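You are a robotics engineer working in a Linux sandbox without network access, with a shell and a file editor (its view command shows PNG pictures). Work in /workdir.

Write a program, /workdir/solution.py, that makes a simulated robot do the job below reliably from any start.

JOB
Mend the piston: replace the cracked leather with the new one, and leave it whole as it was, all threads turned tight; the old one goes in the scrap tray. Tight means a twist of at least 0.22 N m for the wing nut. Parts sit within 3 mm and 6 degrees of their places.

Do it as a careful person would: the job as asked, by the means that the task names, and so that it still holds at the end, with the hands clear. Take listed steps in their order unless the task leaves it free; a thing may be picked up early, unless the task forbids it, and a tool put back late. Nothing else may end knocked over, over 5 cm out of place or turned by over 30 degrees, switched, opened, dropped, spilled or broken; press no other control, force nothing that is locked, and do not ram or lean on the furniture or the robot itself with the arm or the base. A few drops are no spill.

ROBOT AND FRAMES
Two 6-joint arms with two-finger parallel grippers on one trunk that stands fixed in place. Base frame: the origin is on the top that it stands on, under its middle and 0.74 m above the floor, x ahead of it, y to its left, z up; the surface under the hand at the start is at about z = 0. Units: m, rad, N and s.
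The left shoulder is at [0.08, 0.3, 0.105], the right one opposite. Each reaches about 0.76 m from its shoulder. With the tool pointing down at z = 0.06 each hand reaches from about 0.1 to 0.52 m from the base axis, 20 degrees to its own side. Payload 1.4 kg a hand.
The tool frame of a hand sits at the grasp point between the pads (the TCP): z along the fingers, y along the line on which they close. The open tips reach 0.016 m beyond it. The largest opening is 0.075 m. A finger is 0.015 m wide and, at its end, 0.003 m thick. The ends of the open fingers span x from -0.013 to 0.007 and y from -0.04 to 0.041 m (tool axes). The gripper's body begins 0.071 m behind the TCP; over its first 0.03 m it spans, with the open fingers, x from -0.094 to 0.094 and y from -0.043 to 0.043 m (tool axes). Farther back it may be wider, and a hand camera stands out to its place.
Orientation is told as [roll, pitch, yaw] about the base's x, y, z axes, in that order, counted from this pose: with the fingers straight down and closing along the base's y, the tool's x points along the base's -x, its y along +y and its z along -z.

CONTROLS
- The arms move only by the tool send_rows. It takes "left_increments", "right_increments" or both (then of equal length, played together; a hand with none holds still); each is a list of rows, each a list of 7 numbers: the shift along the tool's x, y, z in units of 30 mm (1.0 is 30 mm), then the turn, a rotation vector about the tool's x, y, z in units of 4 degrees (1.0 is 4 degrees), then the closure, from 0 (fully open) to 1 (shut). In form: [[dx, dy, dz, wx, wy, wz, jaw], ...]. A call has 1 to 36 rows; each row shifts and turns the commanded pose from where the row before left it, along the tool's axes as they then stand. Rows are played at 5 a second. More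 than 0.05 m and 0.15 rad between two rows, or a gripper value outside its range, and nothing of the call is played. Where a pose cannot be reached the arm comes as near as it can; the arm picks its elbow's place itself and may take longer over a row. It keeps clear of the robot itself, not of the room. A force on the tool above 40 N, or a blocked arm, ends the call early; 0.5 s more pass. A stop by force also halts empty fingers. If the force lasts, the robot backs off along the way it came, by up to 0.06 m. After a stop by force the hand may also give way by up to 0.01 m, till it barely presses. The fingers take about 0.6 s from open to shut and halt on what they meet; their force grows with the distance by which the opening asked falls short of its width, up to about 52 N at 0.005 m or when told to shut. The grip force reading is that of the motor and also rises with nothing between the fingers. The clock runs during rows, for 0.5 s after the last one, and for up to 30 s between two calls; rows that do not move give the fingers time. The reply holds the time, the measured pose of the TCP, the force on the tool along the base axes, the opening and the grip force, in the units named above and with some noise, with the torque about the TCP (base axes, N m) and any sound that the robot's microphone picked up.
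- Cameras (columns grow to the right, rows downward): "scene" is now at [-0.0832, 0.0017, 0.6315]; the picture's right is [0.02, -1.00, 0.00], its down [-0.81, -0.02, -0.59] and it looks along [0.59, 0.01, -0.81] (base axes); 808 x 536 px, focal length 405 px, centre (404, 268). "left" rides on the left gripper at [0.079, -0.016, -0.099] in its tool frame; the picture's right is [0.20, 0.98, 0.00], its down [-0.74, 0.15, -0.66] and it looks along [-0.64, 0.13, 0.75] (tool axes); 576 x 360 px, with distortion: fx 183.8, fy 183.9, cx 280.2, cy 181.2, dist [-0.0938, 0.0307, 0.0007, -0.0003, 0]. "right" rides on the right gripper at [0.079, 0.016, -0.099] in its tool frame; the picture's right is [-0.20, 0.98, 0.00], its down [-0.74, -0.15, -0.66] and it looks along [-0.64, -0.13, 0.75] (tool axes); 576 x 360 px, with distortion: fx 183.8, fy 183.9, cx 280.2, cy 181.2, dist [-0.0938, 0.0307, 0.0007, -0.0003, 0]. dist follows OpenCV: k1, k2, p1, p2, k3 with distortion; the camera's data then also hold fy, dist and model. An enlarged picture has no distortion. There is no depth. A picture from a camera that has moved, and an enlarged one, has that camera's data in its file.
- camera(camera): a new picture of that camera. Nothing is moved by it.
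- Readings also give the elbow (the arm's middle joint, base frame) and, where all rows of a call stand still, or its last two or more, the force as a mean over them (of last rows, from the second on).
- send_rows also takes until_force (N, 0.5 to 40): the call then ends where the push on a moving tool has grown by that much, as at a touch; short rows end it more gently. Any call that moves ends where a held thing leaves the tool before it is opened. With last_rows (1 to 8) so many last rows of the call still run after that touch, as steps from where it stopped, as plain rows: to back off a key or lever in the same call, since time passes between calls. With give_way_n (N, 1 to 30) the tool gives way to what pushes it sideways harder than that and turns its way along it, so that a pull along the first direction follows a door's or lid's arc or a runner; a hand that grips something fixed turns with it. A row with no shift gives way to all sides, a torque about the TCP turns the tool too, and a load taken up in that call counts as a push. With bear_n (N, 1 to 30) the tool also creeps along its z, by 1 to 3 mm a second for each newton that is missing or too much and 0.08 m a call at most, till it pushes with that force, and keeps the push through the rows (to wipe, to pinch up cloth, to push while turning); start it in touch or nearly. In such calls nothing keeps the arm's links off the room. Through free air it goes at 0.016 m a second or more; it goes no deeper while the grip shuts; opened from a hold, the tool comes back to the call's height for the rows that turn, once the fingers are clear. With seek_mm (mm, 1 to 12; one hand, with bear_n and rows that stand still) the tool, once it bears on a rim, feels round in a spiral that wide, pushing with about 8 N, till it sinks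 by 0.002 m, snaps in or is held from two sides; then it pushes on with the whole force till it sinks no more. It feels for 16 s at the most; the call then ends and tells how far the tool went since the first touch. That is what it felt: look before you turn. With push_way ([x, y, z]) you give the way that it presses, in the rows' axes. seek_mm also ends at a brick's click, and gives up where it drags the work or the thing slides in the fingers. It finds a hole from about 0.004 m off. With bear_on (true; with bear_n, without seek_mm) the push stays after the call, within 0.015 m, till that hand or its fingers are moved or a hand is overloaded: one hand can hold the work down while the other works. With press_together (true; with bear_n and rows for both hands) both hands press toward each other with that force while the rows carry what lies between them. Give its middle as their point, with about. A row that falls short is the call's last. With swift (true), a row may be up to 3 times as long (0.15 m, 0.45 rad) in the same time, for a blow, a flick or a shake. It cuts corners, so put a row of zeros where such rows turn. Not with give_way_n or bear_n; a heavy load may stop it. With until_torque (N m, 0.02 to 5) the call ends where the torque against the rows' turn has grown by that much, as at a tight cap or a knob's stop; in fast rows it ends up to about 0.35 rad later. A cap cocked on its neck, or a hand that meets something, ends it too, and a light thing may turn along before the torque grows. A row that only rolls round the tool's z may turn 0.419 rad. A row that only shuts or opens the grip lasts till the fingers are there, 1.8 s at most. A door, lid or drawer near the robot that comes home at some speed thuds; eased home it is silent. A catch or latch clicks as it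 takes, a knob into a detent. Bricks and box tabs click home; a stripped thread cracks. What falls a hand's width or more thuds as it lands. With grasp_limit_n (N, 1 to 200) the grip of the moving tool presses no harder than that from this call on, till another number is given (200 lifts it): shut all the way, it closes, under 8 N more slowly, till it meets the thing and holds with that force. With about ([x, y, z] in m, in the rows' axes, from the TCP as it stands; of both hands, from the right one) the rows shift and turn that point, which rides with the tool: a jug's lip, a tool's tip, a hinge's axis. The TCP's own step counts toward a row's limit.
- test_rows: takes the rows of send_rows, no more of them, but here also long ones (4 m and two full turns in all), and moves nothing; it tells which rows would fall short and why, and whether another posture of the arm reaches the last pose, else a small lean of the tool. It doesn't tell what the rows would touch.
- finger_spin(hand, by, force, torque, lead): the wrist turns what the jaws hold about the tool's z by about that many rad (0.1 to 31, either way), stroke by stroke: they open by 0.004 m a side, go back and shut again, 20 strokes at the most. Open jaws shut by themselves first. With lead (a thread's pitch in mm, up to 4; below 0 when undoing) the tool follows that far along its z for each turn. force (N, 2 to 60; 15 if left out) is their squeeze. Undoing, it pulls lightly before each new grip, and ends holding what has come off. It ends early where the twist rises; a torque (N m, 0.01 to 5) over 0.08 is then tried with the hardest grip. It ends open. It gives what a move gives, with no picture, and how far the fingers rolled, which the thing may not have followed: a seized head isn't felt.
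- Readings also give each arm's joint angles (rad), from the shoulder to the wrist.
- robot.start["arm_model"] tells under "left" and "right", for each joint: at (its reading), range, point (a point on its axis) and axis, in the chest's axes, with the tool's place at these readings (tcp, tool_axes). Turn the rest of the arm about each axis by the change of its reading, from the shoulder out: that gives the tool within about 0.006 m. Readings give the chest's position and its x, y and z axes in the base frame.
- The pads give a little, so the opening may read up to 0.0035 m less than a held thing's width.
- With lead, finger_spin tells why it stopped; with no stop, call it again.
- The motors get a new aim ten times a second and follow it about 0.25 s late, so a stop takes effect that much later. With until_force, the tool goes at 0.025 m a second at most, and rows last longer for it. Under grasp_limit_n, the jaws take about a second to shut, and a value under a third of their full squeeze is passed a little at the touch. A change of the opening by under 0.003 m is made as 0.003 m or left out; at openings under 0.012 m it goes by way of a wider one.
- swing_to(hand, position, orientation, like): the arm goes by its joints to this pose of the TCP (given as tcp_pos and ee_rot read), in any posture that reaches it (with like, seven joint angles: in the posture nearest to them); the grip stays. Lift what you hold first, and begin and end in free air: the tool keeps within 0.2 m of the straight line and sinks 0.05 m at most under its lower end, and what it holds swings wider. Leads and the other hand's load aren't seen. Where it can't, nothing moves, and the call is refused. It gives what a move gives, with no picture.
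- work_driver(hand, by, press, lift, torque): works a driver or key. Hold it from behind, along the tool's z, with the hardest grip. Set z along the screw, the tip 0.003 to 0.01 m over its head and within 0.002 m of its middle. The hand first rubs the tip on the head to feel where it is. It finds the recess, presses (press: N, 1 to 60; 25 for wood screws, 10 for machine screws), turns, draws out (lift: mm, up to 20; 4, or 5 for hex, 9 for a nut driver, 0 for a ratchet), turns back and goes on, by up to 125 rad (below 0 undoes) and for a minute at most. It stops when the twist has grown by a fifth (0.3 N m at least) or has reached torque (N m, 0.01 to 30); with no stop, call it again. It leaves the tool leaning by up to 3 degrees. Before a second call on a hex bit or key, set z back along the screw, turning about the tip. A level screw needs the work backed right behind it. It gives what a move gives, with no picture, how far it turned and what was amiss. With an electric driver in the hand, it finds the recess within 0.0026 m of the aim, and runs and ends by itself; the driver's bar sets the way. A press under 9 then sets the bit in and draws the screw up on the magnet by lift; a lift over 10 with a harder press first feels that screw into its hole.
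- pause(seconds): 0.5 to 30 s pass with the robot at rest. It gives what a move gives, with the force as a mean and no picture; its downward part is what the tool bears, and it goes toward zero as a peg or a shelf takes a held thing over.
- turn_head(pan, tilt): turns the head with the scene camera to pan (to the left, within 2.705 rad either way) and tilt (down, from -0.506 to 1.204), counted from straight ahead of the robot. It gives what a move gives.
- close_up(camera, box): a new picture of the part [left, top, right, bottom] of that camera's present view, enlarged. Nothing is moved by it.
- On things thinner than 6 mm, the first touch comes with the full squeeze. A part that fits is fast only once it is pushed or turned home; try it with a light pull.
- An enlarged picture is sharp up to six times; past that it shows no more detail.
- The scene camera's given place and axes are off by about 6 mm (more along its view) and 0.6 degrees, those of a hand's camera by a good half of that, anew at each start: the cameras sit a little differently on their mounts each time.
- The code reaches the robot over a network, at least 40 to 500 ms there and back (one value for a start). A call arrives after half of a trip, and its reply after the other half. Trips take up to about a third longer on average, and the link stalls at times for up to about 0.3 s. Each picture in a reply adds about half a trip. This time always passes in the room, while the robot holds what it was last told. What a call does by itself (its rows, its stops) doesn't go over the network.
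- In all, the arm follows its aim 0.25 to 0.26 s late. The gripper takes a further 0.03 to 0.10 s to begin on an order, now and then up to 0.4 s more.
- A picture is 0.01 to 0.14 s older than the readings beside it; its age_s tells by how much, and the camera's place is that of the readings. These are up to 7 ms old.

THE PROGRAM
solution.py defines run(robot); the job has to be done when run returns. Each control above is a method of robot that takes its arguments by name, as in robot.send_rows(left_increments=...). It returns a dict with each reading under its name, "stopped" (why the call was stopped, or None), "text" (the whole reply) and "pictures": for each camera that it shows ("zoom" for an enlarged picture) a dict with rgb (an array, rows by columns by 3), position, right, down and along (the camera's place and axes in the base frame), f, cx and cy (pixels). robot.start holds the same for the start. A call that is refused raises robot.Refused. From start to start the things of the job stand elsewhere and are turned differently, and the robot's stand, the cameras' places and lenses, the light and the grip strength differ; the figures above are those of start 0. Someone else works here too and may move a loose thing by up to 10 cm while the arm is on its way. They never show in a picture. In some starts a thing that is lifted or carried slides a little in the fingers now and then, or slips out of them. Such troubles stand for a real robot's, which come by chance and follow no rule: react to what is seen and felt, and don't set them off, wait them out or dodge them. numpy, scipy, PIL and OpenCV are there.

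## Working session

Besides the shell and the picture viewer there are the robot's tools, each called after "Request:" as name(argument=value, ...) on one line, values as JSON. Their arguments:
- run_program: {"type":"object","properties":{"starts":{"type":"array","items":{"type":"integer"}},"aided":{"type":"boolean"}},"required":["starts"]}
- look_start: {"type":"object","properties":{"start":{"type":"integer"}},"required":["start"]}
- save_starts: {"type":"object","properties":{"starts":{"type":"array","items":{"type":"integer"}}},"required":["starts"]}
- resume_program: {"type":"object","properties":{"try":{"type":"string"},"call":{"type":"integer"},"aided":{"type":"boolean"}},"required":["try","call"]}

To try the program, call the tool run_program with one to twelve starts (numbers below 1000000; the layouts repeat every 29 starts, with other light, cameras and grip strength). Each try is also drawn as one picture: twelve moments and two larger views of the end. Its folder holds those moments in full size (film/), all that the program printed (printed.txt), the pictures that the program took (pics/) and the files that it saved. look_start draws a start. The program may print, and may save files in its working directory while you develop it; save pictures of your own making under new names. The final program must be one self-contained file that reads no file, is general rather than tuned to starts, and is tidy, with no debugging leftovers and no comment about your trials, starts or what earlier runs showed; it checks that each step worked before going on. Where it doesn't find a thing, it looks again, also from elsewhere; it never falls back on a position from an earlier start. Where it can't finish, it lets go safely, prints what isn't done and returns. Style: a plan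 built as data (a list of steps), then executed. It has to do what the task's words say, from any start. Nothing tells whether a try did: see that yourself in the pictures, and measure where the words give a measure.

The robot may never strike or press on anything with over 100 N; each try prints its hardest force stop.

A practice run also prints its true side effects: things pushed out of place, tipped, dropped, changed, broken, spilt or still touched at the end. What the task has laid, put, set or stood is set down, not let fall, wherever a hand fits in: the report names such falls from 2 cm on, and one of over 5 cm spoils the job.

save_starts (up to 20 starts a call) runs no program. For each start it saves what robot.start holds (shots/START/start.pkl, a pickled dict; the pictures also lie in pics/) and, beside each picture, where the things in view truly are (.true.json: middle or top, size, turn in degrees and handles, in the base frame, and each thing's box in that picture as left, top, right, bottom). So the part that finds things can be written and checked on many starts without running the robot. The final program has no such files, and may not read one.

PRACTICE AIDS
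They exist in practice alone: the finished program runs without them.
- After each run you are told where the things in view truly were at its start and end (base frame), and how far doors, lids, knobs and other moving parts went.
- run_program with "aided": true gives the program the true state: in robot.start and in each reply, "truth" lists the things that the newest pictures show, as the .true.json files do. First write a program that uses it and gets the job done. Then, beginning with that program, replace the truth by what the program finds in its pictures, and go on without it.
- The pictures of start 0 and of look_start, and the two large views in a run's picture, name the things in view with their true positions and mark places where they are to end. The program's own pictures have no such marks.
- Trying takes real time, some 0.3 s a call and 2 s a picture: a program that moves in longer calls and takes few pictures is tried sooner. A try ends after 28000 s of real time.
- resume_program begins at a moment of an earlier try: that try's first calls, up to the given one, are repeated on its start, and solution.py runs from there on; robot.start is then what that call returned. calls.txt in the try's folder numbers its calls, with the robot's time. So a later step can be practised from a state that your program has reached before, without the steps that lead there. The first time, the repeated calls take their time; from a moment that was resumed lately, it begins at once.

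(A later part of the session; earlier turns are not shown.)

View /tmp/m.png

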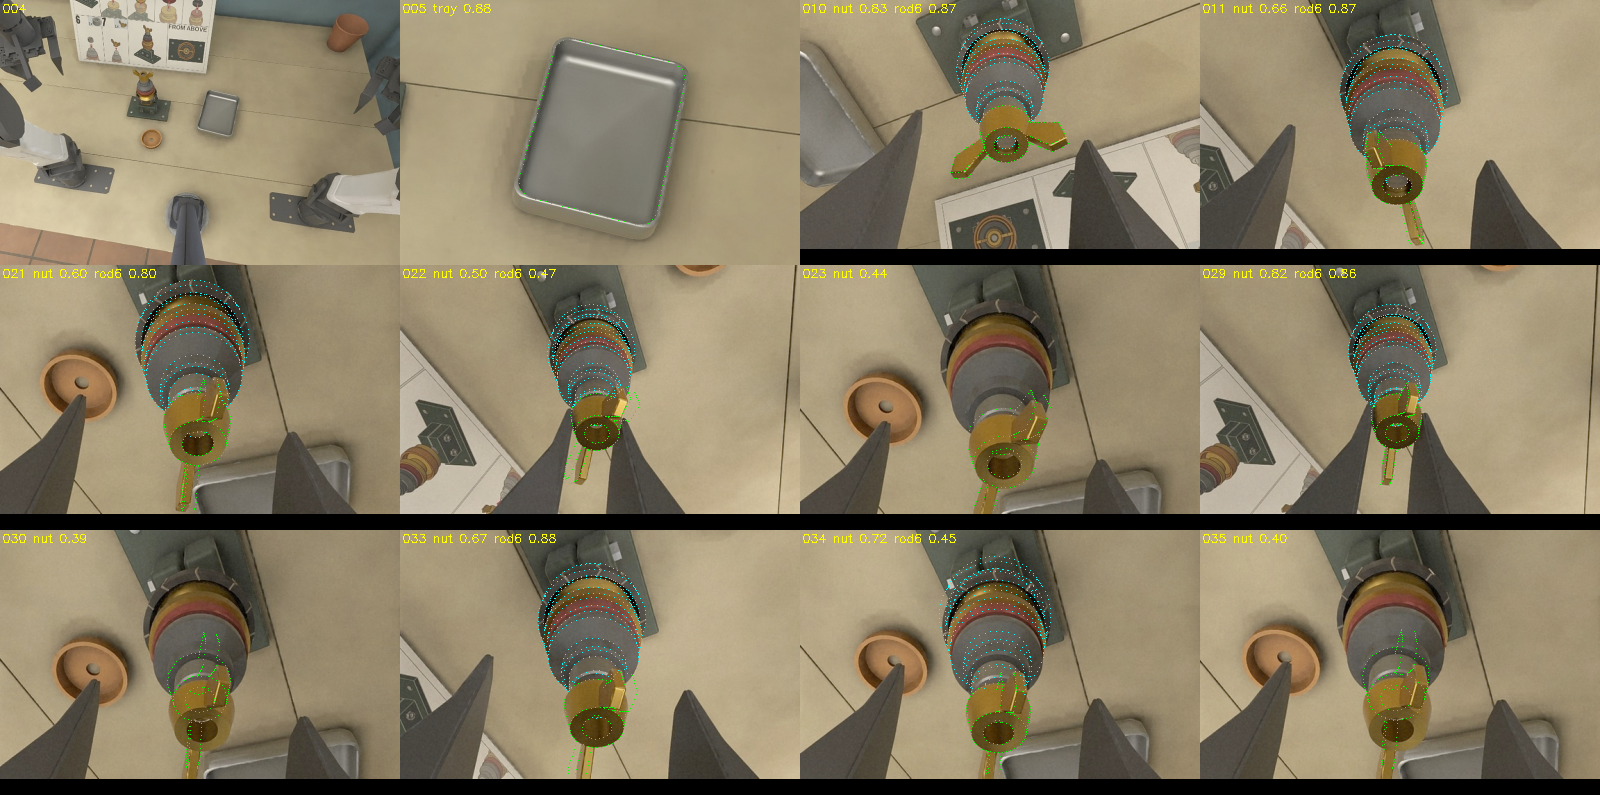

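```bash
cd /workdir/dev; cat b.sh; wc -l c?_*.py dbg2.py fake.py; cat c1_base.py c2_vision.py
```

```text
#!/bin/bash
cd /workdir/dev; cat c[1-9]_*.py "$@" > ../solution.py; python3 -m py_compile ../solution.py
   88 c1_base.py
  247 c2_vision.py
   92 c3_parts.py
  195 c4_arm.py
  173 c5_bench.py
  523 c6_job.py
   74 dbg2.py
  118 fake.py
 1510 total
"""Mend the piston: strip its rod, swap the cracked leather for the new one, build it up again."""
from contextlib import suppress
from dataclasses import dataclass, replace
from functools import lru_cache

import cv2
import numpy as np
from scipy.spatial.distance import cdist
from scipy.spatial.transform import Rotation

MM = 1e-3
DEG = np.pi / 180
X, Y, Z = np.eye(3)
TOOL_DOWN = np.diag([-1.0, 1.0, -1.0])


class Trouble(Exception):
    """A step did not work out."""


class Stopped(Trouble):
    """The robot ended a move early."""


# ---------------------------------------------------------------- geometry

def norm(v):
    return float(np.linalg.norm(v))


def unit(v):
    return v / np.maximum(np.linalg.norm(v, axis=-1, keepdims=True), 1e-12)


def rotation(vector):
    return Rotation.from_rotvec(vector).as_matrix()


def rotvec(matrix):
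    return Rotation.from_matrix(matrix).as_rotvec()


def angle(a, b):
    return float(np.arctan2(norm(np.cross(a, b)), a @ b))


def swing(a, b):
    """The shortest rotation that takes direction a to direction b."""
    return rotation(unit(np.cross(a, b)) * angle(a, b))


def wrap(value, period=2 * np.pi):
    return (value + period / 2) % period - period / 2


class Pose:
    """A rigid frame with origin p and axes R."""

    def __init__(self, p=(0, 0, 0), R=np.eye(3)):
        self.p, self.R = np.array(p, float), np.array(R, float)

    def __matmul__(self, other):
        return Pose(self(other.p), self.R @ other.R)

    def __call__(self, points):
        return np.asarray(points) @ self.R.T + self.p

    @property
    def axis(self):
        return self.R[:, 2]

    def inverse(self):
        return Pose(-self.R.T @ self.p, self.R.T)

    def shifted(self, by):
        return Pose(self.p + by, self.R)

    def raised(self, height):
        return self.shifted(self.axis * height)

    def turned(self, matrix, about):
        return Pose(about + matrix @ (self.p - about), matrix @ self.R)

    def toward(self, other, share):
        return Pose(self.p + (other.p - self.p) * share,
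                    self.R @ rotation(rotvec(self.R.T @ other.R) * share))


# ---------------------------------------------------------------- seeing

class Shape:
    """Edge model, in mm: turned profiles (radius, height), a pair of flat wings, free lines."""
    CELL = 0.1
    WING = 2.0

    def __init__(self, profiles=(), wing=None, lines=(), step=1.2):
        self.profiles = [np.array(p, float) for p in profiles]
        self.round = wing is None and not lines
        self.step = step
        self.solid = self._raster(self.profiles)
        self.wing = None if wing is None else self._raster([np.array(wing, float)])
        lines = list(lines)
        if wing is not None:
            lines += [[(side * r, face * self.WING, z) for r, z in wing] for side in (-1, 1) for face in (-1, 1)]
        edges = [self._line(a, b) for line in lines for a, b in zip(line, line[1:])]
        edges += [self._circle(r, z) for p in self.profiles for r, z in p if r > 0]
        self.fixed = np.vstack(edges)

    def _raster(self, polygons):
        cells = np.zeros((1800, 320), np.uint8)
        for polygon in polygons:
            cv2.fillPoly(cells, [np.round((polygon + [0, 1]) / self.CELL).astype(np.int32)], 1)
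        return cv2.erode(cells, np.ones((5, 5), np.uint8)) > 0

    def _line(self, a, b):
        a, b = np.array(a, float), np.array(b, float)
        n = max(2, int(norm(b - a) / self.step))
        return np.c_[a + np.outer((np.arange(n) + 0.5) / n, b - a), np.tile(unit(b - a), (n, 1))]

    def _circle(self, r, z):
        t = np.linspace(0, 2 * np.pi, max(30, int(2 * np.pi * r / self.step)), endpoint=False)
        return np.c_[r * np.cos(t), r * np.sin(t), z + 0 * t, -np.sin(t), np.cos(t), 0 * t]

    def _outlines(self, eye):
        distance, bearing = np.hypot(*eye[:2]), np.arctan2(eye[1], eye[0])
        for profile in self.profiles:
            for (r0, z0), (r1, z1) in zip(profile, profile[1:]):
                if z1 - z0 > 1.5:
                    cosine = (r0 + (r1 - r0) / (z1 - z0) * (eye[2] - z0)) / max(distance, 1e-6)
                    if abs(cosine) < 1:
                        for t in (bearing + np.arccos(cosine), bearing - np.arccos(cosine)):
                            yield self._line((r0 * np.cos(t), r0 * np.sin(t), z0), (r1 * np.cos(t), r1 * np.sin(t), z1))

    def _inside(self, cells, r, z):
        return cells[np.clip(((z + 1) / self.CELL).astype(int), 0, cells.shape[0] - 1),
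                     np.clip((r / self.CELL).astype(int), 0, cells.shape[1] - 1)]

    def hides(self, points, eye):
        """Which of the points (m, own frame) lie behind this shape, as seen from eye."""
        reach = np.r_[np.arange(0.5, 8, 0.5), np.arange(8, 90, 1.5)]
        x, y, z = np.moveaxis(points[:, None] / MM + unit(eye - points)[:, None] * reach[:, None], 2, 0)
        hit = self._inside(self.solid, np.hypot(x, y), z)
        if self.wing is not None:
            hit |= (abs(y) < self.WING - 0.2) & self._inside(self.wing, abs(x), z)
        return hit.any(1)

    def edges(self, eye):
        """Points (m) and directions of the edges that show from eye."""
        edges = np.vstack([self.fixed, *self._outlines(eye / MM)])
        edges = edges[~self.hides(edges[:, :3] * MM, eye)]
        return edges[:, :3] * MM, edges[:, 3:]


class Squeezed(Shape):
    """A turned shape that is pressed flatter along its y."""

    def __init__(self, profiles, ratio):
        super().__init__(profiles)
        self.round, self.scale = False, np.array([1, ratio, 1])

    def edges(self, eye):
        points, tangents = super().edges(eye / self.scale)
        return points * self.scale, unit(tangents * self.scale)


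class View:
    """A picture with its camera; the camera's z looks along, x is right and y is down."""

    def __init__(self, picture, shift=0.0):
        axes = np.array([picture["right"], picture["down"], picture["along"]], float).T
        self.camera = Pose(np.array(picture["position"]) + shift, Rotation.from_matrix(axes).as_matrix())
        self.f, self.centre = picture["f"], np.array([picture["cx"], picture["cy"]]) - 0.5
        self.dist = picture.get("dist", (0, 0))
        self.rgb = np.asarray(picture["rgb"])
        self.size = np.array(self.rgb.shape[1::-1])
        self.image = cv2.GaussianBlur(self.rgb.astype(np.float32), (0, 0), 0.8)
        self.covers = []
        self._directions = None

    def project(self, points):
        v = self.camera.inverse()(points)
        flat = v[..., :2] / np.maximum(v[..., 2:], 1e-3)
        r2 = np.minimum((flat ** 2).sum(-1, keepdims=True), 6)
        return self.centre + self.f * flat * (1 + self.dist[0] * r2 + self.dist[1] * r2 ** 2)

    def shows(self, pixels, margin=4):
        return ((pixels > margin) & (pixels < self.size - 1 - margin)).all(-1)

    def sample(self, pixels):
        pixels = pixels.astype(np.float32)
        return cv2.remap(self.image, pixels[..., 0], pixels[..., 1], cv2.INTER_LINEAR, borderMode=cv2.BORDER_REPLICATE)

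    def directions(self):
        """Per pixel, the direction of the edge there as a doubled angle, weighted by its clearness."""
        if self._directions is None:
            image = cv2.GaussianBlur(np.sqrt(self.image + 4), (0, 0), 0.7)
            gx, gy = cv2.Sobel(image, cv2.CV_32F, 1, 0) / 8, cv2.Sobel(image, cv2.CV_32F, 0, 1) / 8
            xx, yy, xy = (gx * gx).sum(2), (gy * gy).sum(2), (gx * gy).sum(2)
            total = xx + yy + 0.12 ** 2
            self._directions = cv2.GaussianBlur(np.dstack([(xx - yy) / total, 2 * xy / total]), (0, 0), 1.5)
        return self._directions

    def outline(self, shape, pose):
        """The shape's edges that show here: their points in space, pixels and pixel normals."""
        points, tangents = shape.edges(pose.inverse()(self.camera.p))
        points, tangents = pose(points), tangents @ pose.R.T
        pixels = self.project(points)
        keep = self.shows(pixels)
        for cover, at in self.covers:
            keep &= ~cover.hides(at.inverse()(points), at.inverse()(self.camera.p))
        points, pixels = points[keep], pixels[keep]
        along = unit(self.project(points + tangents[keep] * 1e-4) - pixels)
        return points, pixels, np.c_[-along[:, 1], along[:, 0]]

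    def match(self, pixels, normals, reach):
        """How far along each normal the nearest edge of the picture lies, and how clear it is."""
        steps = np.arange(-np.ceil(2 * reach) - 1, np.ceil(2 * reach) + 1.1, 0.5)
        line = pixels[:, None] + normals[:, None] * steps[:, None]
        across = np.c_[normals[:, 1], -normals[:, 0]][:, None]
        colours = sum(self.sample(line + across * k) for k in (-2, 0, 2)) / 3
        slope = np.linalg.norm(colours[:, 2:] - colours[:, :-2], axis=2)
        a, b, c = slope[:, :-2], slope[:, 1:-1], slope[:, 2:]
        strength = np.where((b >= c) & (b > a), b, 0) / (2 * np.sqrt(colours[:, 2:-2].mean(2) + 4))
        best = (strength / (strength + 0.3) * np.exp(-0.5 * (steps[2:-2] / reach) ** 2)).argmax(1)
        pick = np.arange(len(best)), best
        fine = np.clip(0.5 * (a - c)[pick] / np.minimum((a - 2 * b + c)[pick], -1e-6), -0.5, 0.5)
        return steps[2:-2][best] + 0.5 * fine, np.clip((strength[pick] - 0.08) / 0.2, 0, 1)


def search(view, shape, guesses, reach, depths=(0,)):
    """Slide each guess over the picture by up to reach; gives (score, pose), best first."""
    field, found = view.directions(), []
    for guess in guesses:
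        points, _, normals = view.outline(shape, guess)
        if len(points) < max(20, len(shape.fixed) / 10):
            continue
        sight = points.mean(0) - view.camera.p
        doubled = np.c_[normals[:, 0] ** 2 - normals[:, 1] ** 2, 2 * normals[:, 0] * normals[:, 1]]
        for depth in depths:
            back = unit(sight) * depth
            scale = (sight + back) @ view.camera.axis / view.f
            span = int(min(reach / scale, 300)) + 1
            pixels = np.round(view.project(points + back)).astype(int)
            low, high = pixels.min(0), pixels.max(0) + 1
            template = np.zeros((*(high - low)[::-1], 2), np.float32)
            np.add.at(template, tuple((pixels - low).T[::-1]), doubled)
            move = np.array([[1, 0, span - low[0]], [0, 1, span - low[1]]], np.float32)
            window = cv2.warpAffine(field, move, tuple(int(v) for v in high - low + 2 * span), flags=cv2.INTER_NEAREST)
            _, score, _, where = cv2.minMaxLoc(cv2.matchTemplate(window, template, cv2.TM_CCORR))
            slide = view.camera.R[:, :2] @ (np.array(where) - span) * scale
            found.append((score / len(points), guess.shifted(back + slide)))
    return sorted(found, key=lambda entry: -entry[0])


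def refine(views, shape, pose, tilt=10 * DEG, reaches=(5, 3, 2, 1.5, 1.2)):
    """Fit the shape's edges to those of the pictures; gives the share that agrees, and the pose.

    tilt tells how far the axis is expected to differ from that of the given pose."""
    first, share = pose, 0.0
    for reach in reaches:
        outlines = [(view, *view.outline(shape, pose)) for view in views]
        outlines = [entry for entry in outlines if len(entry[1])]
        if sum(len(entry[1]) for entry in outlines) < 20:
            return 0.0, pose
        middle = np.vstack([entry[1] for entry in outlines]).mean(0)
        rows = []
        for view, points, pixels, normals in outlines:
            shift = np.stack([((view.project(points + e * 1e-5) - pixels) * normals).sum(1) for e in np.eye(3)], 1) / 1e-5
            rows.append(np.c_[shift, np.cross(points - middle, shift) @ pose.R, np.c_[view.match(pixels, normals, reach)]])
        rows = np.vstack(rows)
        jacobian, miss, clear = rows[:, :6], rows[:, 6], rows[:, 7]
        stiff = np.array([1e4, 1e4, 1e4, 10 / tilt ** 2, 10 / tilt ** 2, 1e12 if shape.round else 100])
        pull = stiff * np.r_[0, 0, 0, rotvec(pose.R.T @ first.R)[:2], 0]
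        change = np.zeros(6)
        for _ in range(5):
            weighted = jacobian.T * clear / (1 + ((miss - jacobian @ change) / (reach / 2)) ** 2)
            change = np.linalg.solve(weighted @ jacobian + np.diag(stiff), weighted @ miss + pull)
        pose = pose.turned(rotation(pose.R @ change[3:]), middle).shifted(change[:3])
        share = float((clear * (abs(miss - jacobian @ change) < 1)).mean())
    return share, pose


def locate(view, shape, guesses, reach, depth, tilt=10 * DEG):
    """Find the shape within reach (across the view) and depth (along it) of one of the guesses."""
    depths = np.linspace(-depth, depth, 2 * int(np.ceil(depth / 0.005)) + 1)
    fits = [refine([view], shape, pose, tilt) for _, pose in search(view, shape, guesses, reach, depths)[:3]]
    return max(fits, key=lambda fit: fit[0], default=(0.0, guesses[0]))


def grid(middle, reach, spacing):
    """Points on the table, as far from the middle as reach tells for x and y."""
    xs, ys = [np.linspace(m - r, m + r, int(np.ceil(2 * r / spacing - 1e-6)) + 1) for m, r in zip(middle, reach)]
    return np.array([(x, y, 0) for x in xs for y in ys])


def grounded(view, pose, stance):
    """The pose, moved along the line of sight till it has the stance on the table."""
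    eye = view.camera.p
    return Pose(eye + (pose.p - eye) * (eye[2] - stance.p[2]) / (eye[2] - pose.p[2]), stance.R)


def scan(view, shape, stances, middle, reach, spacing):
    """Where the shape may stand on the table around a point; gives poses, the likeliest first."""
    places = grid(middle, reach, spacing)
    places = places[view.shows(view.project(places))]
    rough = [(score, grounded(view, pose, stance)) for stance in stances
             for score, pose in search(view, shape, [stance.shifted(place) for place in places], 0.6 * spacing)]
    kept = []
    for _, pose in sorted(rough, key=lambda entry: -entry[0]):
        if len(kept) < 12 and all(norm(pose.p - other.p) + norm(pose.R - other.R) > 0.015 for other in kept):
            kept.append(pose)
    fits = [refine([view], shape, pose, 2 * DEG) for _, pose in search(view, shape, kept, 0.008)[:6]]
    return [pose for share, pose in sorted(fits, key=lambda fit: -fit[0]) if share > 0.4]


class Camera:
    """One of the robot's cameras; shift tells how far it sits from where it is said to be."""

    def __init__(self, robot, name):
        self.robot, self.name = robot, name
        self.whole = View(robot.start["pictures"][name])
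        self.shift = np.zeros(3)

    def zoom(self, points, margin):
        """An enlarged picture that holds these points, with a margin (m) around them."""
        whole = self.whole
        pad = margin * whole.f / np.linalg.norm(points - whole.camera.p, axis=1).min()
        pixels = whole.project(points)
        low, high = np.clip([pixels.min(0) - pad, pixels.max(0) + pad], 0, whole.size)
        half = whole.size / 2 * np.clip(((high - low) / whole.size).max(), 1 / 6, 0.9)
        middle = np.clip((low + high) / 2, half, whole.size - half)
        box = [int(round(v)) for v in (*(middle - half), *(middle + half))]
        return View(self.robot.close_up(camera=self.name, box=box)["pictures"]["zoom"], self.shift)
```

```bash
cd /workdir/dev; cat c3_parts.py c4_arm.py
```

```text
# ---------------------------------------------------------------- the things

@dataclass(frozen=True)
class Grip:
    """How a part is held. Heights count from its foot, sideways offsets from its axis."""
    width: float                # the opening while it is held
    tips: float                 # height of the fingertips
    opening: float              # before and after
    force: float = 40
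    shut: float = 0.0           # the opening that is asked for
    aside: float = 0.0
    tilt: float = 20 * DEG


def balls(points, radius):
    return np.c_[points, np.full(len(points), radius)]


def column(foot, radius, height):
    return balls(np.linspace(foot, foot + Z * height, int(height / radius) + 2), radius)


class Thing:
    """Something to look for and keep clear of; turns lists the ways it may stand, about the vertical."""

    def __init__(self, name, shape, turns=(0,), bulk=np.zeros((0, 4))):
        self.name, self.shape = name, shape
        self.points = shape.fixed[::max(1, len(shape.fixed) // 120), :3] * MM
        self.height = shape.fixed[:, 2].max() * MM
        self.bulk = np.vstack([balls(self.points, 0.001), bulk])
        self.stances = [Pose(R=rotation(Z * turn * DEG)) for turn in turns]

    def bulk_at(self, pose):
        return np.c_[pose(self.bulk[:, :3]), self.bulk[:, 3]]


class Part(Thing):
    """A turned part: its sections as (radius, height) in mm, and the height of its foot on the rod."""

    def __init__(self, name, profiles, seat, grip, weight=0.0, wing=None):
        step = min(1.2, np.vstack(profiles)[:, 0].max() / 16)
        super().__init__(name, Shape(profiles, wing, step=step), range(0, 180, 12) if wing else (0,))
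        self.profiles, self.seat, self.grip, self.weight = profiles, seat, grip, weight
        self.gripped = Squeezed(profiles, grip.shut / 0.057) if grip.shut else self.shape

    def flipped(self, pose):
        """The frame at the part's other end."""
        return pose @ Pose(Z * self.height, rotation(X * np.pi))


CUP = np.array([(5.5, 0), (25.3, 0), (27.5, 2.3), (28.5, 15), (25.5, 15), (24, 3.3), (5.5, 3.3)])
SPOOL = np.array([(5.5, 1), (6.5, 0), (21, 0), (22.5, 2), (22.5, 6), (15, 11), (15, 20.5), (24, 23), (24, 30), (5.5, 30)])
OLD = Part("cracked leather", [CUP], 0.066, Grip(0.053, 0.005, 0.075, shut=0.053, tilt=25 * DEG))
NEW = Part("new leather", [CUP], 0.066, Grip(0.0036, 0.007, 0.024, aside=0.0265, tilt=35 * DEG))
SEAT = Part("valve seat", [SPOOL], 0.069, Grip(0.047, 0.019, 0.072, force=50), weight=3.0)
PAIR = Part("valve seat in the cracked leather", [CUP, SPOOL + [0, 3]], 0.066, replace(SEAT.grip, tips=0.022), weight=3.1)
DISC = Part("valve disc", [[(5.5, 0), (22, 0), (22, 9), (5.5, 9)]], 0.099, Grip(0.041, 0.003, 0.068, force=30))
WEIGHT = Part("valve weight", [[(5.5, 0), (18.5, 0), (20.5, 2), (20.5, 8), (14, 14), (14, 21), (13, 22), (5.5, 22)]],
              0.108, Grip(0.027, 0.014, 0.055), weight=1.3)
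COLLAR = Part("collar", [[(5.5, 0), (9.8, 0), (10.5, 0.7), (10.5, 11.3), (9.8, 12), (5.5, 12)]], 0.130, Grip(0.020, 0.003, 0.048))
NUT = Part("wing nut", [[(5.25, 0), (12, 0), (9.5, 13), (5.25, 13)]], 0.142, Grip(0.023, 0.002, 0.052),
           wing=[(11.3, 4), (24, 11.5), (25, 22), (18.5, 24), (9.5, 13)])
OLD.stances.append(OLD.flipped(Pose()))

ROD = [(0, 57.5), (24, 57.5), (24, 66), (5, 66), (5, 135), (5, 148.5), (4, 149), (4, 152), (0, 152)]
ROD_TOP = 0.152
PITCH = 0.0015
VISE = np.vstack([column(Z * 0.02, 0.04, 0), column(Z * 0.06, 0.006, 0.09),
                  balls([(0.062 * np.cos(t), 0.062 * np.sin(t), 0) for t in np.arange(0, 6.3, 0.2)], 0.008)])


@lru_cache(None)
def piston_with(*parts):
    """The rod with these parts on it; only what is round is looked for."""
    profiles = [np.array(profile) + [0, part.seat / MM] for part in parts for profile in part.profiles]
    return Thing("piston", Shape([ROD] + profiles), bulk=np.vstack([VISE] + [column(Z * 0.157, 0.025, 0)] * (NUT in parts)))


TRAY = Thing("scrap tray", Shape(lines=[[(x * s, y * s, 23) for x, y in (
    (-70, 38), (-66.5, 46.5), (-58, 50), (58, 50), (66.5, 46.5), (70, 38), (70, -38))] for s in (-1, 1)], step=2),
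    turns=range(0, 180, 9))
TRAY_INSIDE = np.array([0.067, 0.047])
TRAY_FLOOR = 0.004
LEAFLET = Thing("leaflet", Shape(lines=[[(0, -210, 2), (0, 210, 2), (152, 210, 265), (152, -210, 265), (0, -210, 2)]], step=8),
                turns=range(-32, 33, 4),
                bulk=balls([(0.008 + 0.152 * up, y, 0.265 * up) for up in np.linspace(0, 1, 16) for y in np.linspace(-0.2, 0.2, 21)], 0.012))
FINGERS = Thing("fingers", Shape(lines=[[(6.1, s * 45.4, -13), (7.4, s * 39.1, 12.3), (7.4, s * 37.5, 12.3), (-4.2, s * 37.7, 13.7),
                                         (-16, s * 37.5, -0.4)] for s in (-1, 1)], step=0.4))
TIP = np.array([0.0015, 0, 0.013])      # between the fingertips, in the tool's frame
SURE = 0.45                             # the share of a thing's edges that has to agree with the picture


# ---------------------------------------------------------------- moving

def hand_axes(heading, tilt=0.0, up=Z):
    """Tool axes with the fingers down, leaning toward the heading, and the camera behind them."""
    return swing(Z, up) @ rotation(Z * heading) @ rotation(-Y * tilt) @ TOOL_DOWN


def gripping(pose, grip, heading):
    """The tool's pose for this grip on a part at this pose; its upper end counts as its top."""
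    R = hand_axes(heading, grip.tilt, pose.axis)
    return Pose(pose([0, 0, grip.tips]) - R @ (TIP + Y * grip.aside), R)


class Arm:
    """One arm with its gripper and hand camera. All poses are in the frame of its own readings."""
    JOINTS = [0, 1, 3, 4, 5, 6]
    FRICTION = np.array([5, 11, 11, 9, 8, 6]) * 1e-3    # how far each joint trails its command, rad
    STIFFNESS = np.array([80, 80, 80, 10, 10, 10])      # N m per rad
    OPEN = 0.075
    FINGER = np.array([(1, 2, 9, 6), (-3, 7, -8, 11), (-6, 16, -30, 19), (-8, 28, -58, 29)]) * MM
    BODY = np.array([(0, -50, -90, 40), (0, 0, -90, 40), (0, 50, -90, 40), (0, 0, -130, 40), (0, 0, -170, 40), (50, 0, -110, 20)]) * MM

    def __init__(self, robot, side):
        self.robot, self.side = robot, side
        start = robot.start
        model, chest = start["arm_model"][side], np.array(start["chest position"])
        self.rest, self.range = np.array(model["at"])[self.JOINTS], np.array(model["range"])[self.JOINTS]
        self.pivots, self.axes = np.array(model["point"])[self.JOINTS] + chest, unit(np.array(model["axis"])[self.JOINTS])
        self.rest_pose = Pose(model["tcp"] + chest, Rotation.from_matrix(np.array(model["tool_axes"]).T).as_matrix())
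        self.base = self.pivots[0] * [1, 1, 0]
        self.outward = np.sign(self.base[1])
        self.part = self.held = None    # what it holds, and that part's pose in the tool's frame
        self.read(start)
        self.command, self.adrift = self.pose, False
        self.closure, self.opening = 0.0, self.OPEN
        self.camera = Camera(robot, side)
        self.mount = self.pose.inverse() @ self.camera.whole.camera
        self.mount_error = np.zeros(3)

    def read(self, reply):
        side = self.side
        self.pose = Pose(reply[f"{side}_tcp_pos"], Rotation.from_euler("xyz", reply[f"{side}_ee_rot"]).as_matrix() @ TOOL_DOWN)
        self.joints = self.solve(self.pose, np.array(reply[f"{side}_joint angles"])[self.JOINTS])
        self.torque = np.array(reply[f"{side}_wrist_torque"])
        self.gap = reply[f"{side}_finger_gap"]

    def zoom(self, points, margin):
        self.camera.whole.camera = self.pose @ self.mount.shifted(self.mount_error)
        self.camera.shift = self.pose.R @ self.mount_error
        return self.camera.zoom(points, margin)

    def bearing(self, point):
        return float(np.arctan2(*(point - self.base)[1::-1]))

    def forward(self, joints):
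        """The tool's pose at these joint angles, its Jacobian, and the joints' places."""
        frame, pivots, axes = Pose(), [], []
        turns = Rotation.from_rotvec(self.axes * (joints - self.rest)[:, None]).as_matrix()
        for pivot, axis, turn in zip(self.pivots, self.axes, turns):
            pivots.append(frame(pivot))
            axes.append(frame.R @ axis)
            frame = frame @ Pose(pivot - turn @ pivot, turn)
        pose = frame @ self.rest_pose
        return pose, np.c_[np.cross(axes, pose.p - np.array(pivots)), axes].T, pivots

    def solve(self, pose, joints=None):
        """The joint angles for a pose, near the given ones; NaN where there are none."""
        if joints is None:
            joints = self.rest + np.eye(6)[0] * self.axes[0, 2] * self.bearing(pose([0, 0, -0.1]))
        for _ in range(25):
            now, jacobian, _ = self.forward(joints)
            error = np.r_[pose.p - now.p, rotvec(pose.R @ now.R.T)]
            if norm(error) < 1e-5:
                return joints
            step = np.linalg.solve(jacobian.T @ jacobian + 1e-6 * np.eye(6), jacobian.T @ error)
            joints = joints + step / max(1, abs(step).max() / 0.4)
        return joints * np.nan

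    def sag(self, joints):
        """The lead that the joints need to bear what the hand holds."""
        if not self.part:
            return np.zeros(6)
        pose, jacobian, _ = self.forward(joints)
        return jacobian.T @ np.r_[Z, np.cross(pose.R @ TIP, Z)] * self.part.weight / self.STIFFNESS

    def slack(self, joints):
        """How far the joint that is nearest to its end stays from it."""
        if np.isnan(joints).any():
            return -1.0
        joints = joints + self.sag(joints)
        return float(np.minimum(joints - self.range[:, 0], self.range[:, 1] - joints).min())

    def within_reach(self, pose):
        """The pose, leant outward about the fingertips as far as the wrist needs it."""
        axis = unit(np.cross(pose.p - self.base, Z))
        for lean in np.r_[0:10, 10:50:4] * DEG:
            leant = pose.turned(rotation(axis * lean), pose(TIP / 2))
            if self.slack(self.solve(leant)) > 0.03:
                return leant
        raise Trouble("a pose is out of reach")

    def placing(self, frame, heading):
        """The tool's pose that stands the held part on the frame, with that end up which faces the hand."""
        held = self.held if self.held.axis[2] < 0 else self.part.flipped(self.held)
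        R = hand_axes(heading, 0, frame.axis)
        R = swing(R @ held.axis, frame.axis) @ R
        return Pose(frame.p - R @ held.p, R)

    def bulk(self, joints, gap):
        """Balls that cover the hand, what it holds and the forearm."""
        pose, _, pivots = self.forward(joints)
        finger = self.FINGER + [0, gap / 2, 0, 0]
        hand = np.vstack([finger, finger * [1, -1, 1, 1], self.BODY, [*self.mount.p, 0.024]]
                         + ([self.part.bulk_at(self.held)[::3]] if self.part else []))
        return np.vstack([np.c_[pose(hand[:, :3]), hand[:, 3]], balls([*np.linspace(pivots[2], pivots[3], 6), pivots[4]], 0.04)])

    def room(self, joints, gap, obstacles, floor=0.0):
        """How far the arm stays from the obstacles and from the table."""
        own = self.bulk(joints, gap)
        return float((np.minimum((cdist(own[:, :3], obstacles[:, :3]) - obstacles[:, 3]).min(1), own[:, 2] - floor) - own[:, 3]).min())

    def play(self, commands, **options):
        """Play commanded poses as rows."""
        poses = [self.command]
        for command in commands:
            start = poses[-1]
            n = int(max(norm(command.p - start.p) / 0.048, norm(rotvec(start.R.T @ command.R)) / 0.148)) + 1
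            poses += [start.toward(command, k / n) for k in range(1, n + 1)]
        for first in range(0, len(poses) - 1, 36):
            batch = poses[first:first + 37]
            steps = [a.inverse() @ b for a, b in zip(batch, batch[1:])]
            rows = [[float(v) for v in (*step.p / 0.03, *rotvec(step.R) / (4 * DEG), self.closure)] for step in steps]
            reply = self.robot.send_rows(**{f"{self.side}_increments": rows}, **options)
            self.read(reply)
            self.command = batch[-1]
            if reply["stopped"] or "out of reach" in reply["text"]:
                self.command, self.adrift = self.pose, True
                raise Stopped(reply["stopped"] or "the arm fell short")

    def resync(self):
        """After a stop, give the command a known pose again. The hand has to be in free air."""
        if self.adrift:
            pose, like = self.pose, np.zeros(7)
            like[self.JOINTS] = self.joints
            self.read(self.robot.swing_to(hand=self.side, position=pose.p.tolist(), like=like.tolist(),
                                          orientation=Rotation.from_matrix(pose.R @ TOOL_DOWN).as_euler("xyz").tolist()))
            self.command, self.adrift = pose, False

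    def follow(self, path):
        """Go through the joint angles, leading each joint by its friction and its load."""
        leads = [self.sag(joints) + self.FRICTION * np.clip((joints - before) / 1e-3, -1, 1)
                 for before, joints in zip([self.joints] + path, path)]
        commands = [self.forward(np.clip(joints + lead, self.range[:, 0] + 0.002, self.range[:, 1] - 0.002))[0]
                    for joints, lead in zip(path, leads)]
        self.play(commands + commands[-1:])

    def line(self, goals, joints, step=0.02):
        """Joint angles along straight lines through the goals."""
        path, start = [], self.forward(joints)[0]
        for goal in goals:
            n = int(max(norm(goal.p - start.p) / step, norm(rotvec(start.R.T @ goal.R)) / 0.14)) + 1
            for k in range(1, n + 1):
                joints = self.solve(start.toward(goal, k / n), joints)
                if self.slack(joints) < -0.1:
                    raise Trouble("a pose is out of reach")
                path.append(joints)
            start = goal
        return path

    def move(self, *goals, step=0.005):
        self.follow(self.line(goals, self.joints, step))

    def route(self, goal, height):
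        """Joint angles that rise to the height, swing over and sink to the goal."""
        first, last = [self.within_reach(pose.shifted(Z * (height - pose.p[2]))) if pose.p[2] < height else pose
                       for pose in (self.pose, goal)]
        rise, over = self.line([first], self.joints), self.solve(last)
        if self.slack(over) < 0:
            raise Trouble("a pose is out of reach")
        n = int(max(norm(last.p - first.p) / 0.02, abs(over - rise[-1]).max() / 0.1)) + 1
        return rise + list(np.linspace(rise[-1], over, n + 1)[1:]) + self.line([goal], over)

    def open(self, opening=None):
        """Open the fingers; by default as far as they were before they shut."""
        self.opening = opening or self.opening
        self.closure, self.part = 1 - self.opening / self.OPEN, None
        self.play([self.command] * 2)

    def shut(self, grip):
        self.closure = 1 - grip.shut / self.OPEN
        self.play([self.command] * 2, grasp_limit_n=grip.force)
        if abs(self.gap - grip.width) > min(0.004, 0.6 * grip.width):
            raise Trouble("the fingers did not close on the part")
```

```bash
cd /workdir/dev; cat c5_bench.py
```

```text
# ---------------------------------------------------------------- the bench

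def headings(middle, widest=120):
    """Headings about a middle one, the nearest first."""
    return [middle + turn * DEG for turn in sorted(range(-widest, widest + 1, 15), key=abs)]


def apart(a, b):
    return norm((a - b)[:2])


class Bench:
    """What stands where, how to find it, and how to get about between the things."""
    AMPLE, SCANT = 0.025, 0.008     # room around the hand

    def __init__(self, robot):
        self.arms = [Arm(robot, "left"), Arm(robot, "right")]
        self.head = Camera(robot, "scene")
        self.stack = [PAIR, DISC, WEIGHT, COLLAR, NUT]
        self.rod = None
        self.places = {}    # poses of the things that are known to be on the table
        self.hints = {}     # where things were last

    @property
    def piston(self):
        return piston_with(*self.stack)

    def obstacles(self, arm, ignore=None):
        things = {**self.places, **({self.piston: self.rod} if self.rod else {})}
        return np.vstack([column(np.zeros(3), 0.045, 0.6)]
                         + [column(each.base, 0.045, 0.12) for each in self.arms]
                         + [each.bulk(each.joints, each.gap) for each in self.arms if each is not arm]
                         + [thing.bulk_at(pose) for thing, pose in things.items() if thing is not ignore])

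    def choose(self, arm, options, poses, gap, ignore=None, floor=-0.03):
        """The first option whose tool poses are well in reach and have ample room, else the best; and its room."""
        obstacles, best = self.obstacles(arm, ignore), (None, self.SCANT)
        for option in options:
            room = self.AMPLE
            for pose in poses(option):
                joints = arm.solve(pose)
                room = min(room, 0.2 * arm.slack(joints))
                if room > best[1]:
                    room = min(room, arm.room(joints, gap, obstacles, floor))
                if room <= best[1]:
                    break
            else:
                best = option, room
                if room == self.AMPLE:
                    break
        return best

    def travel(self, arm, goal):
        """Go to a pose through free air, no higher than it takes."""
        arm.resync()
        obstacles, best = self.obstacles(arm), (-1.0, None)
        for height in (0.0, 0.07, 0.11, 0.15, 0.19, 0.22, 0.25, 0.29):
            try:
                path = arm.route(goal, height)
            except Trouble:
                continue
            rooms = [arm.room(joints, arm.gap, obstacles) for joints in path]
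            spare = min(rooms) - min(self.AMPLE, rooms[0], rooms[-1])
            if spare > -0.003:
                return arm.follow(path)
            if min(rooms) > max(best[0], self.SCANT):
                best = min(rooms), path
        if best[1] is None:
            raise Trouble("no free way for the arm")
        arm.follow(best[1])

    def retire(self, arm):
        """Take the hand aside, high over the table."""
        heading = arm.outward * 25 * DEG
        self.travel(arm, Pose(arm.base + rotation(Z * heading) @ (0.21, 0, 0.16), hand_axes(heading, 15 * DEG)))

    def see(self, camera, thing, guess, reach=0.006, stances=(Pose(),)):
        """Take a close picture of the thing, and give its pose."""
        view = camera.zoom(guess(thing.points), reach)
        share, pose = locate(view, thing.shape, [guess @ stance for stance in stances], reach, reach)
        if share < SURE:
            raise Trouble(f"the {thing.name} is not where it was expected")
        return pose

    def look_out(self, arm, point, turn):
        """Bring the hand camera to where it overlooks the table around a point; tells whether it could."""
        def poses(heading):
            return [Pose(point + rotation(Z * heading) @ (-0.09, 0, height), hand_axes(heading, 8 * DEG))]

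        for height in (0.14, 0.19):
            heading, _ = self.choose(arm, headings(arm.bearing(point) + turn, 30), poses, arm.gap)
            if heading is not None:
                self.travel(arm, poses(heading)[0])
                return True
        return False

    def outlooks(self, hint):
        """Bring one camera after the other into place; yields it with the area that it is to search."""
        def from_hands(point, turn):
            for arm in sorted(self.arms, key=lambda each: (each.part is not None, apart(each.base, point))):
                if self.look_out(arm, point, turn):
                    yield arm, point, (0.12, 0.12), 0.04
                    return

        table = (0.28, 0.0), (0.21, 0.48), 0.06
        if hint is not None:
            yield from from_hands(hint * [1, 1, 0], 0)
        yield self.head, *table
        for arm in self.arms:
            self.retire(arm)
        yield self.head, *table
        tiles = sorted(grid((0.32, 0), (0.2, 0.5), 0.2), key=lambda tile: 0 if hint is None else apart(tile, hint))
        for tile in tiles:
            yield self.head, tile, (0.12, 0.12), 0.06
        for turn in (0, 50 * DEG, -50 * DEG):
            for tile in tiles:
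                yield from from_hands(tile, turn)

    def find(self, thing):
        """Search the table for a thing, and give its pose."""
        for camera, middle, reach, spacing in self.outlooks(self.hints.get(thing)):
            view = camera.zoom(grid(middle, reach, spacing), 0.03)
            for guess in scan(view, thing.shape, thing.stances, middle, reach, spacing)[:3]:
                if abs(guess.p[2]) > 0.07 or any(apart(guess.p, other.p) < 0.025 for known, other in self.places.items() if known is not TRAY):
                    continue
                try:
                    pose = self.see(camera, thing, guess, 0.012)
                except Trouble:
                    continue
                lowest = pose(thing.points)[:, 2].min() - min(stance(thing.points)[:, 2].min() for stance in thing.stances)
                if abs(lowest) < 0.035:
                    eye = view.camera.p
                    return pose.shifted((eye - pose.p) * -lowest / (eye - pose.p)[2]) if camera is self.head else pose
        raise Trouble(f"the {thing.name} is nowhere to be seen")

    def place_of(self, thing):
        if thing not in self.places:
            self.places[thing] = self.find(thing)
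        return self.places[thing]

    def confirm(self, arm, thing, reach, stances=(Pose(),)):
        """See a thing again where it was; if it has gone, it will be searched for."""
        guess = self.places.pop(thing)
        self.hints[thing] = guess.p
        self.places[thing] = self.see(arm, thing, guess, reach, stances)
        return self.places[thing]

    def free_spot(self, arm, taker):
        """A clear spot where the arm can set down what it holds, and the taker can get it."""
        grip = arm.part.grip
        obstacles = self.obstacles(arm)
        low = obstacles[obstacles[:, 2] < 0.08]
        spots = sorted(grid((0.28, 0), (0.12, 0.5), 0.02), key=lambda spot: apart(spot, self.rod.p) + 0.7 * apart(spot, taker.base))
        for clear in (0.08, 0.06, 0.045):
            for spot in spots:
                if (cdist([spot[:2]], low[:, :2])[0] - low[:, 3]).min() < clear or any(not 0.2 < apart(spot, each.base) < 0.45 for each in (arm, taker)):
                    continue
                heading, room = self.choose(arm, headings(arm.bearing(spot), 15), lambda h: [arm.placing(Pose(spot), h)], grip.opening)
                if room == self.AMPLE and self.best_grip(taker, arm.part, Pose(spot), [grip])[1] == self.AMPLE:
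                    return spot, heading
        raise Trouble("no free spot on the table")

    def best_grip(self, arm, part, pose, grips, heading=None):
        """The grip and heading for taking a part off the table, and the room that they leave."""
        heading = arm.bearing(pose.p) if heading is None else heading
        ways = headings(heading)
        if not part.shape.round:
            wings = heading + wrap(np.arctan2(pose.R[1, 0], pose.R[0, 0]) - heading, np.pi)
            ways = [wings, wings + np.pi]
        options = [(replace(grip, aside=aside), way) for grip in grips for way in ways for aside in {grip.aside, -grip.aside}]
        return self.choose(arm, options, lambda option: [gripping(pose.raised(lift), *option) for lift in (0, 0.06)], grips[0].opening, part)
```

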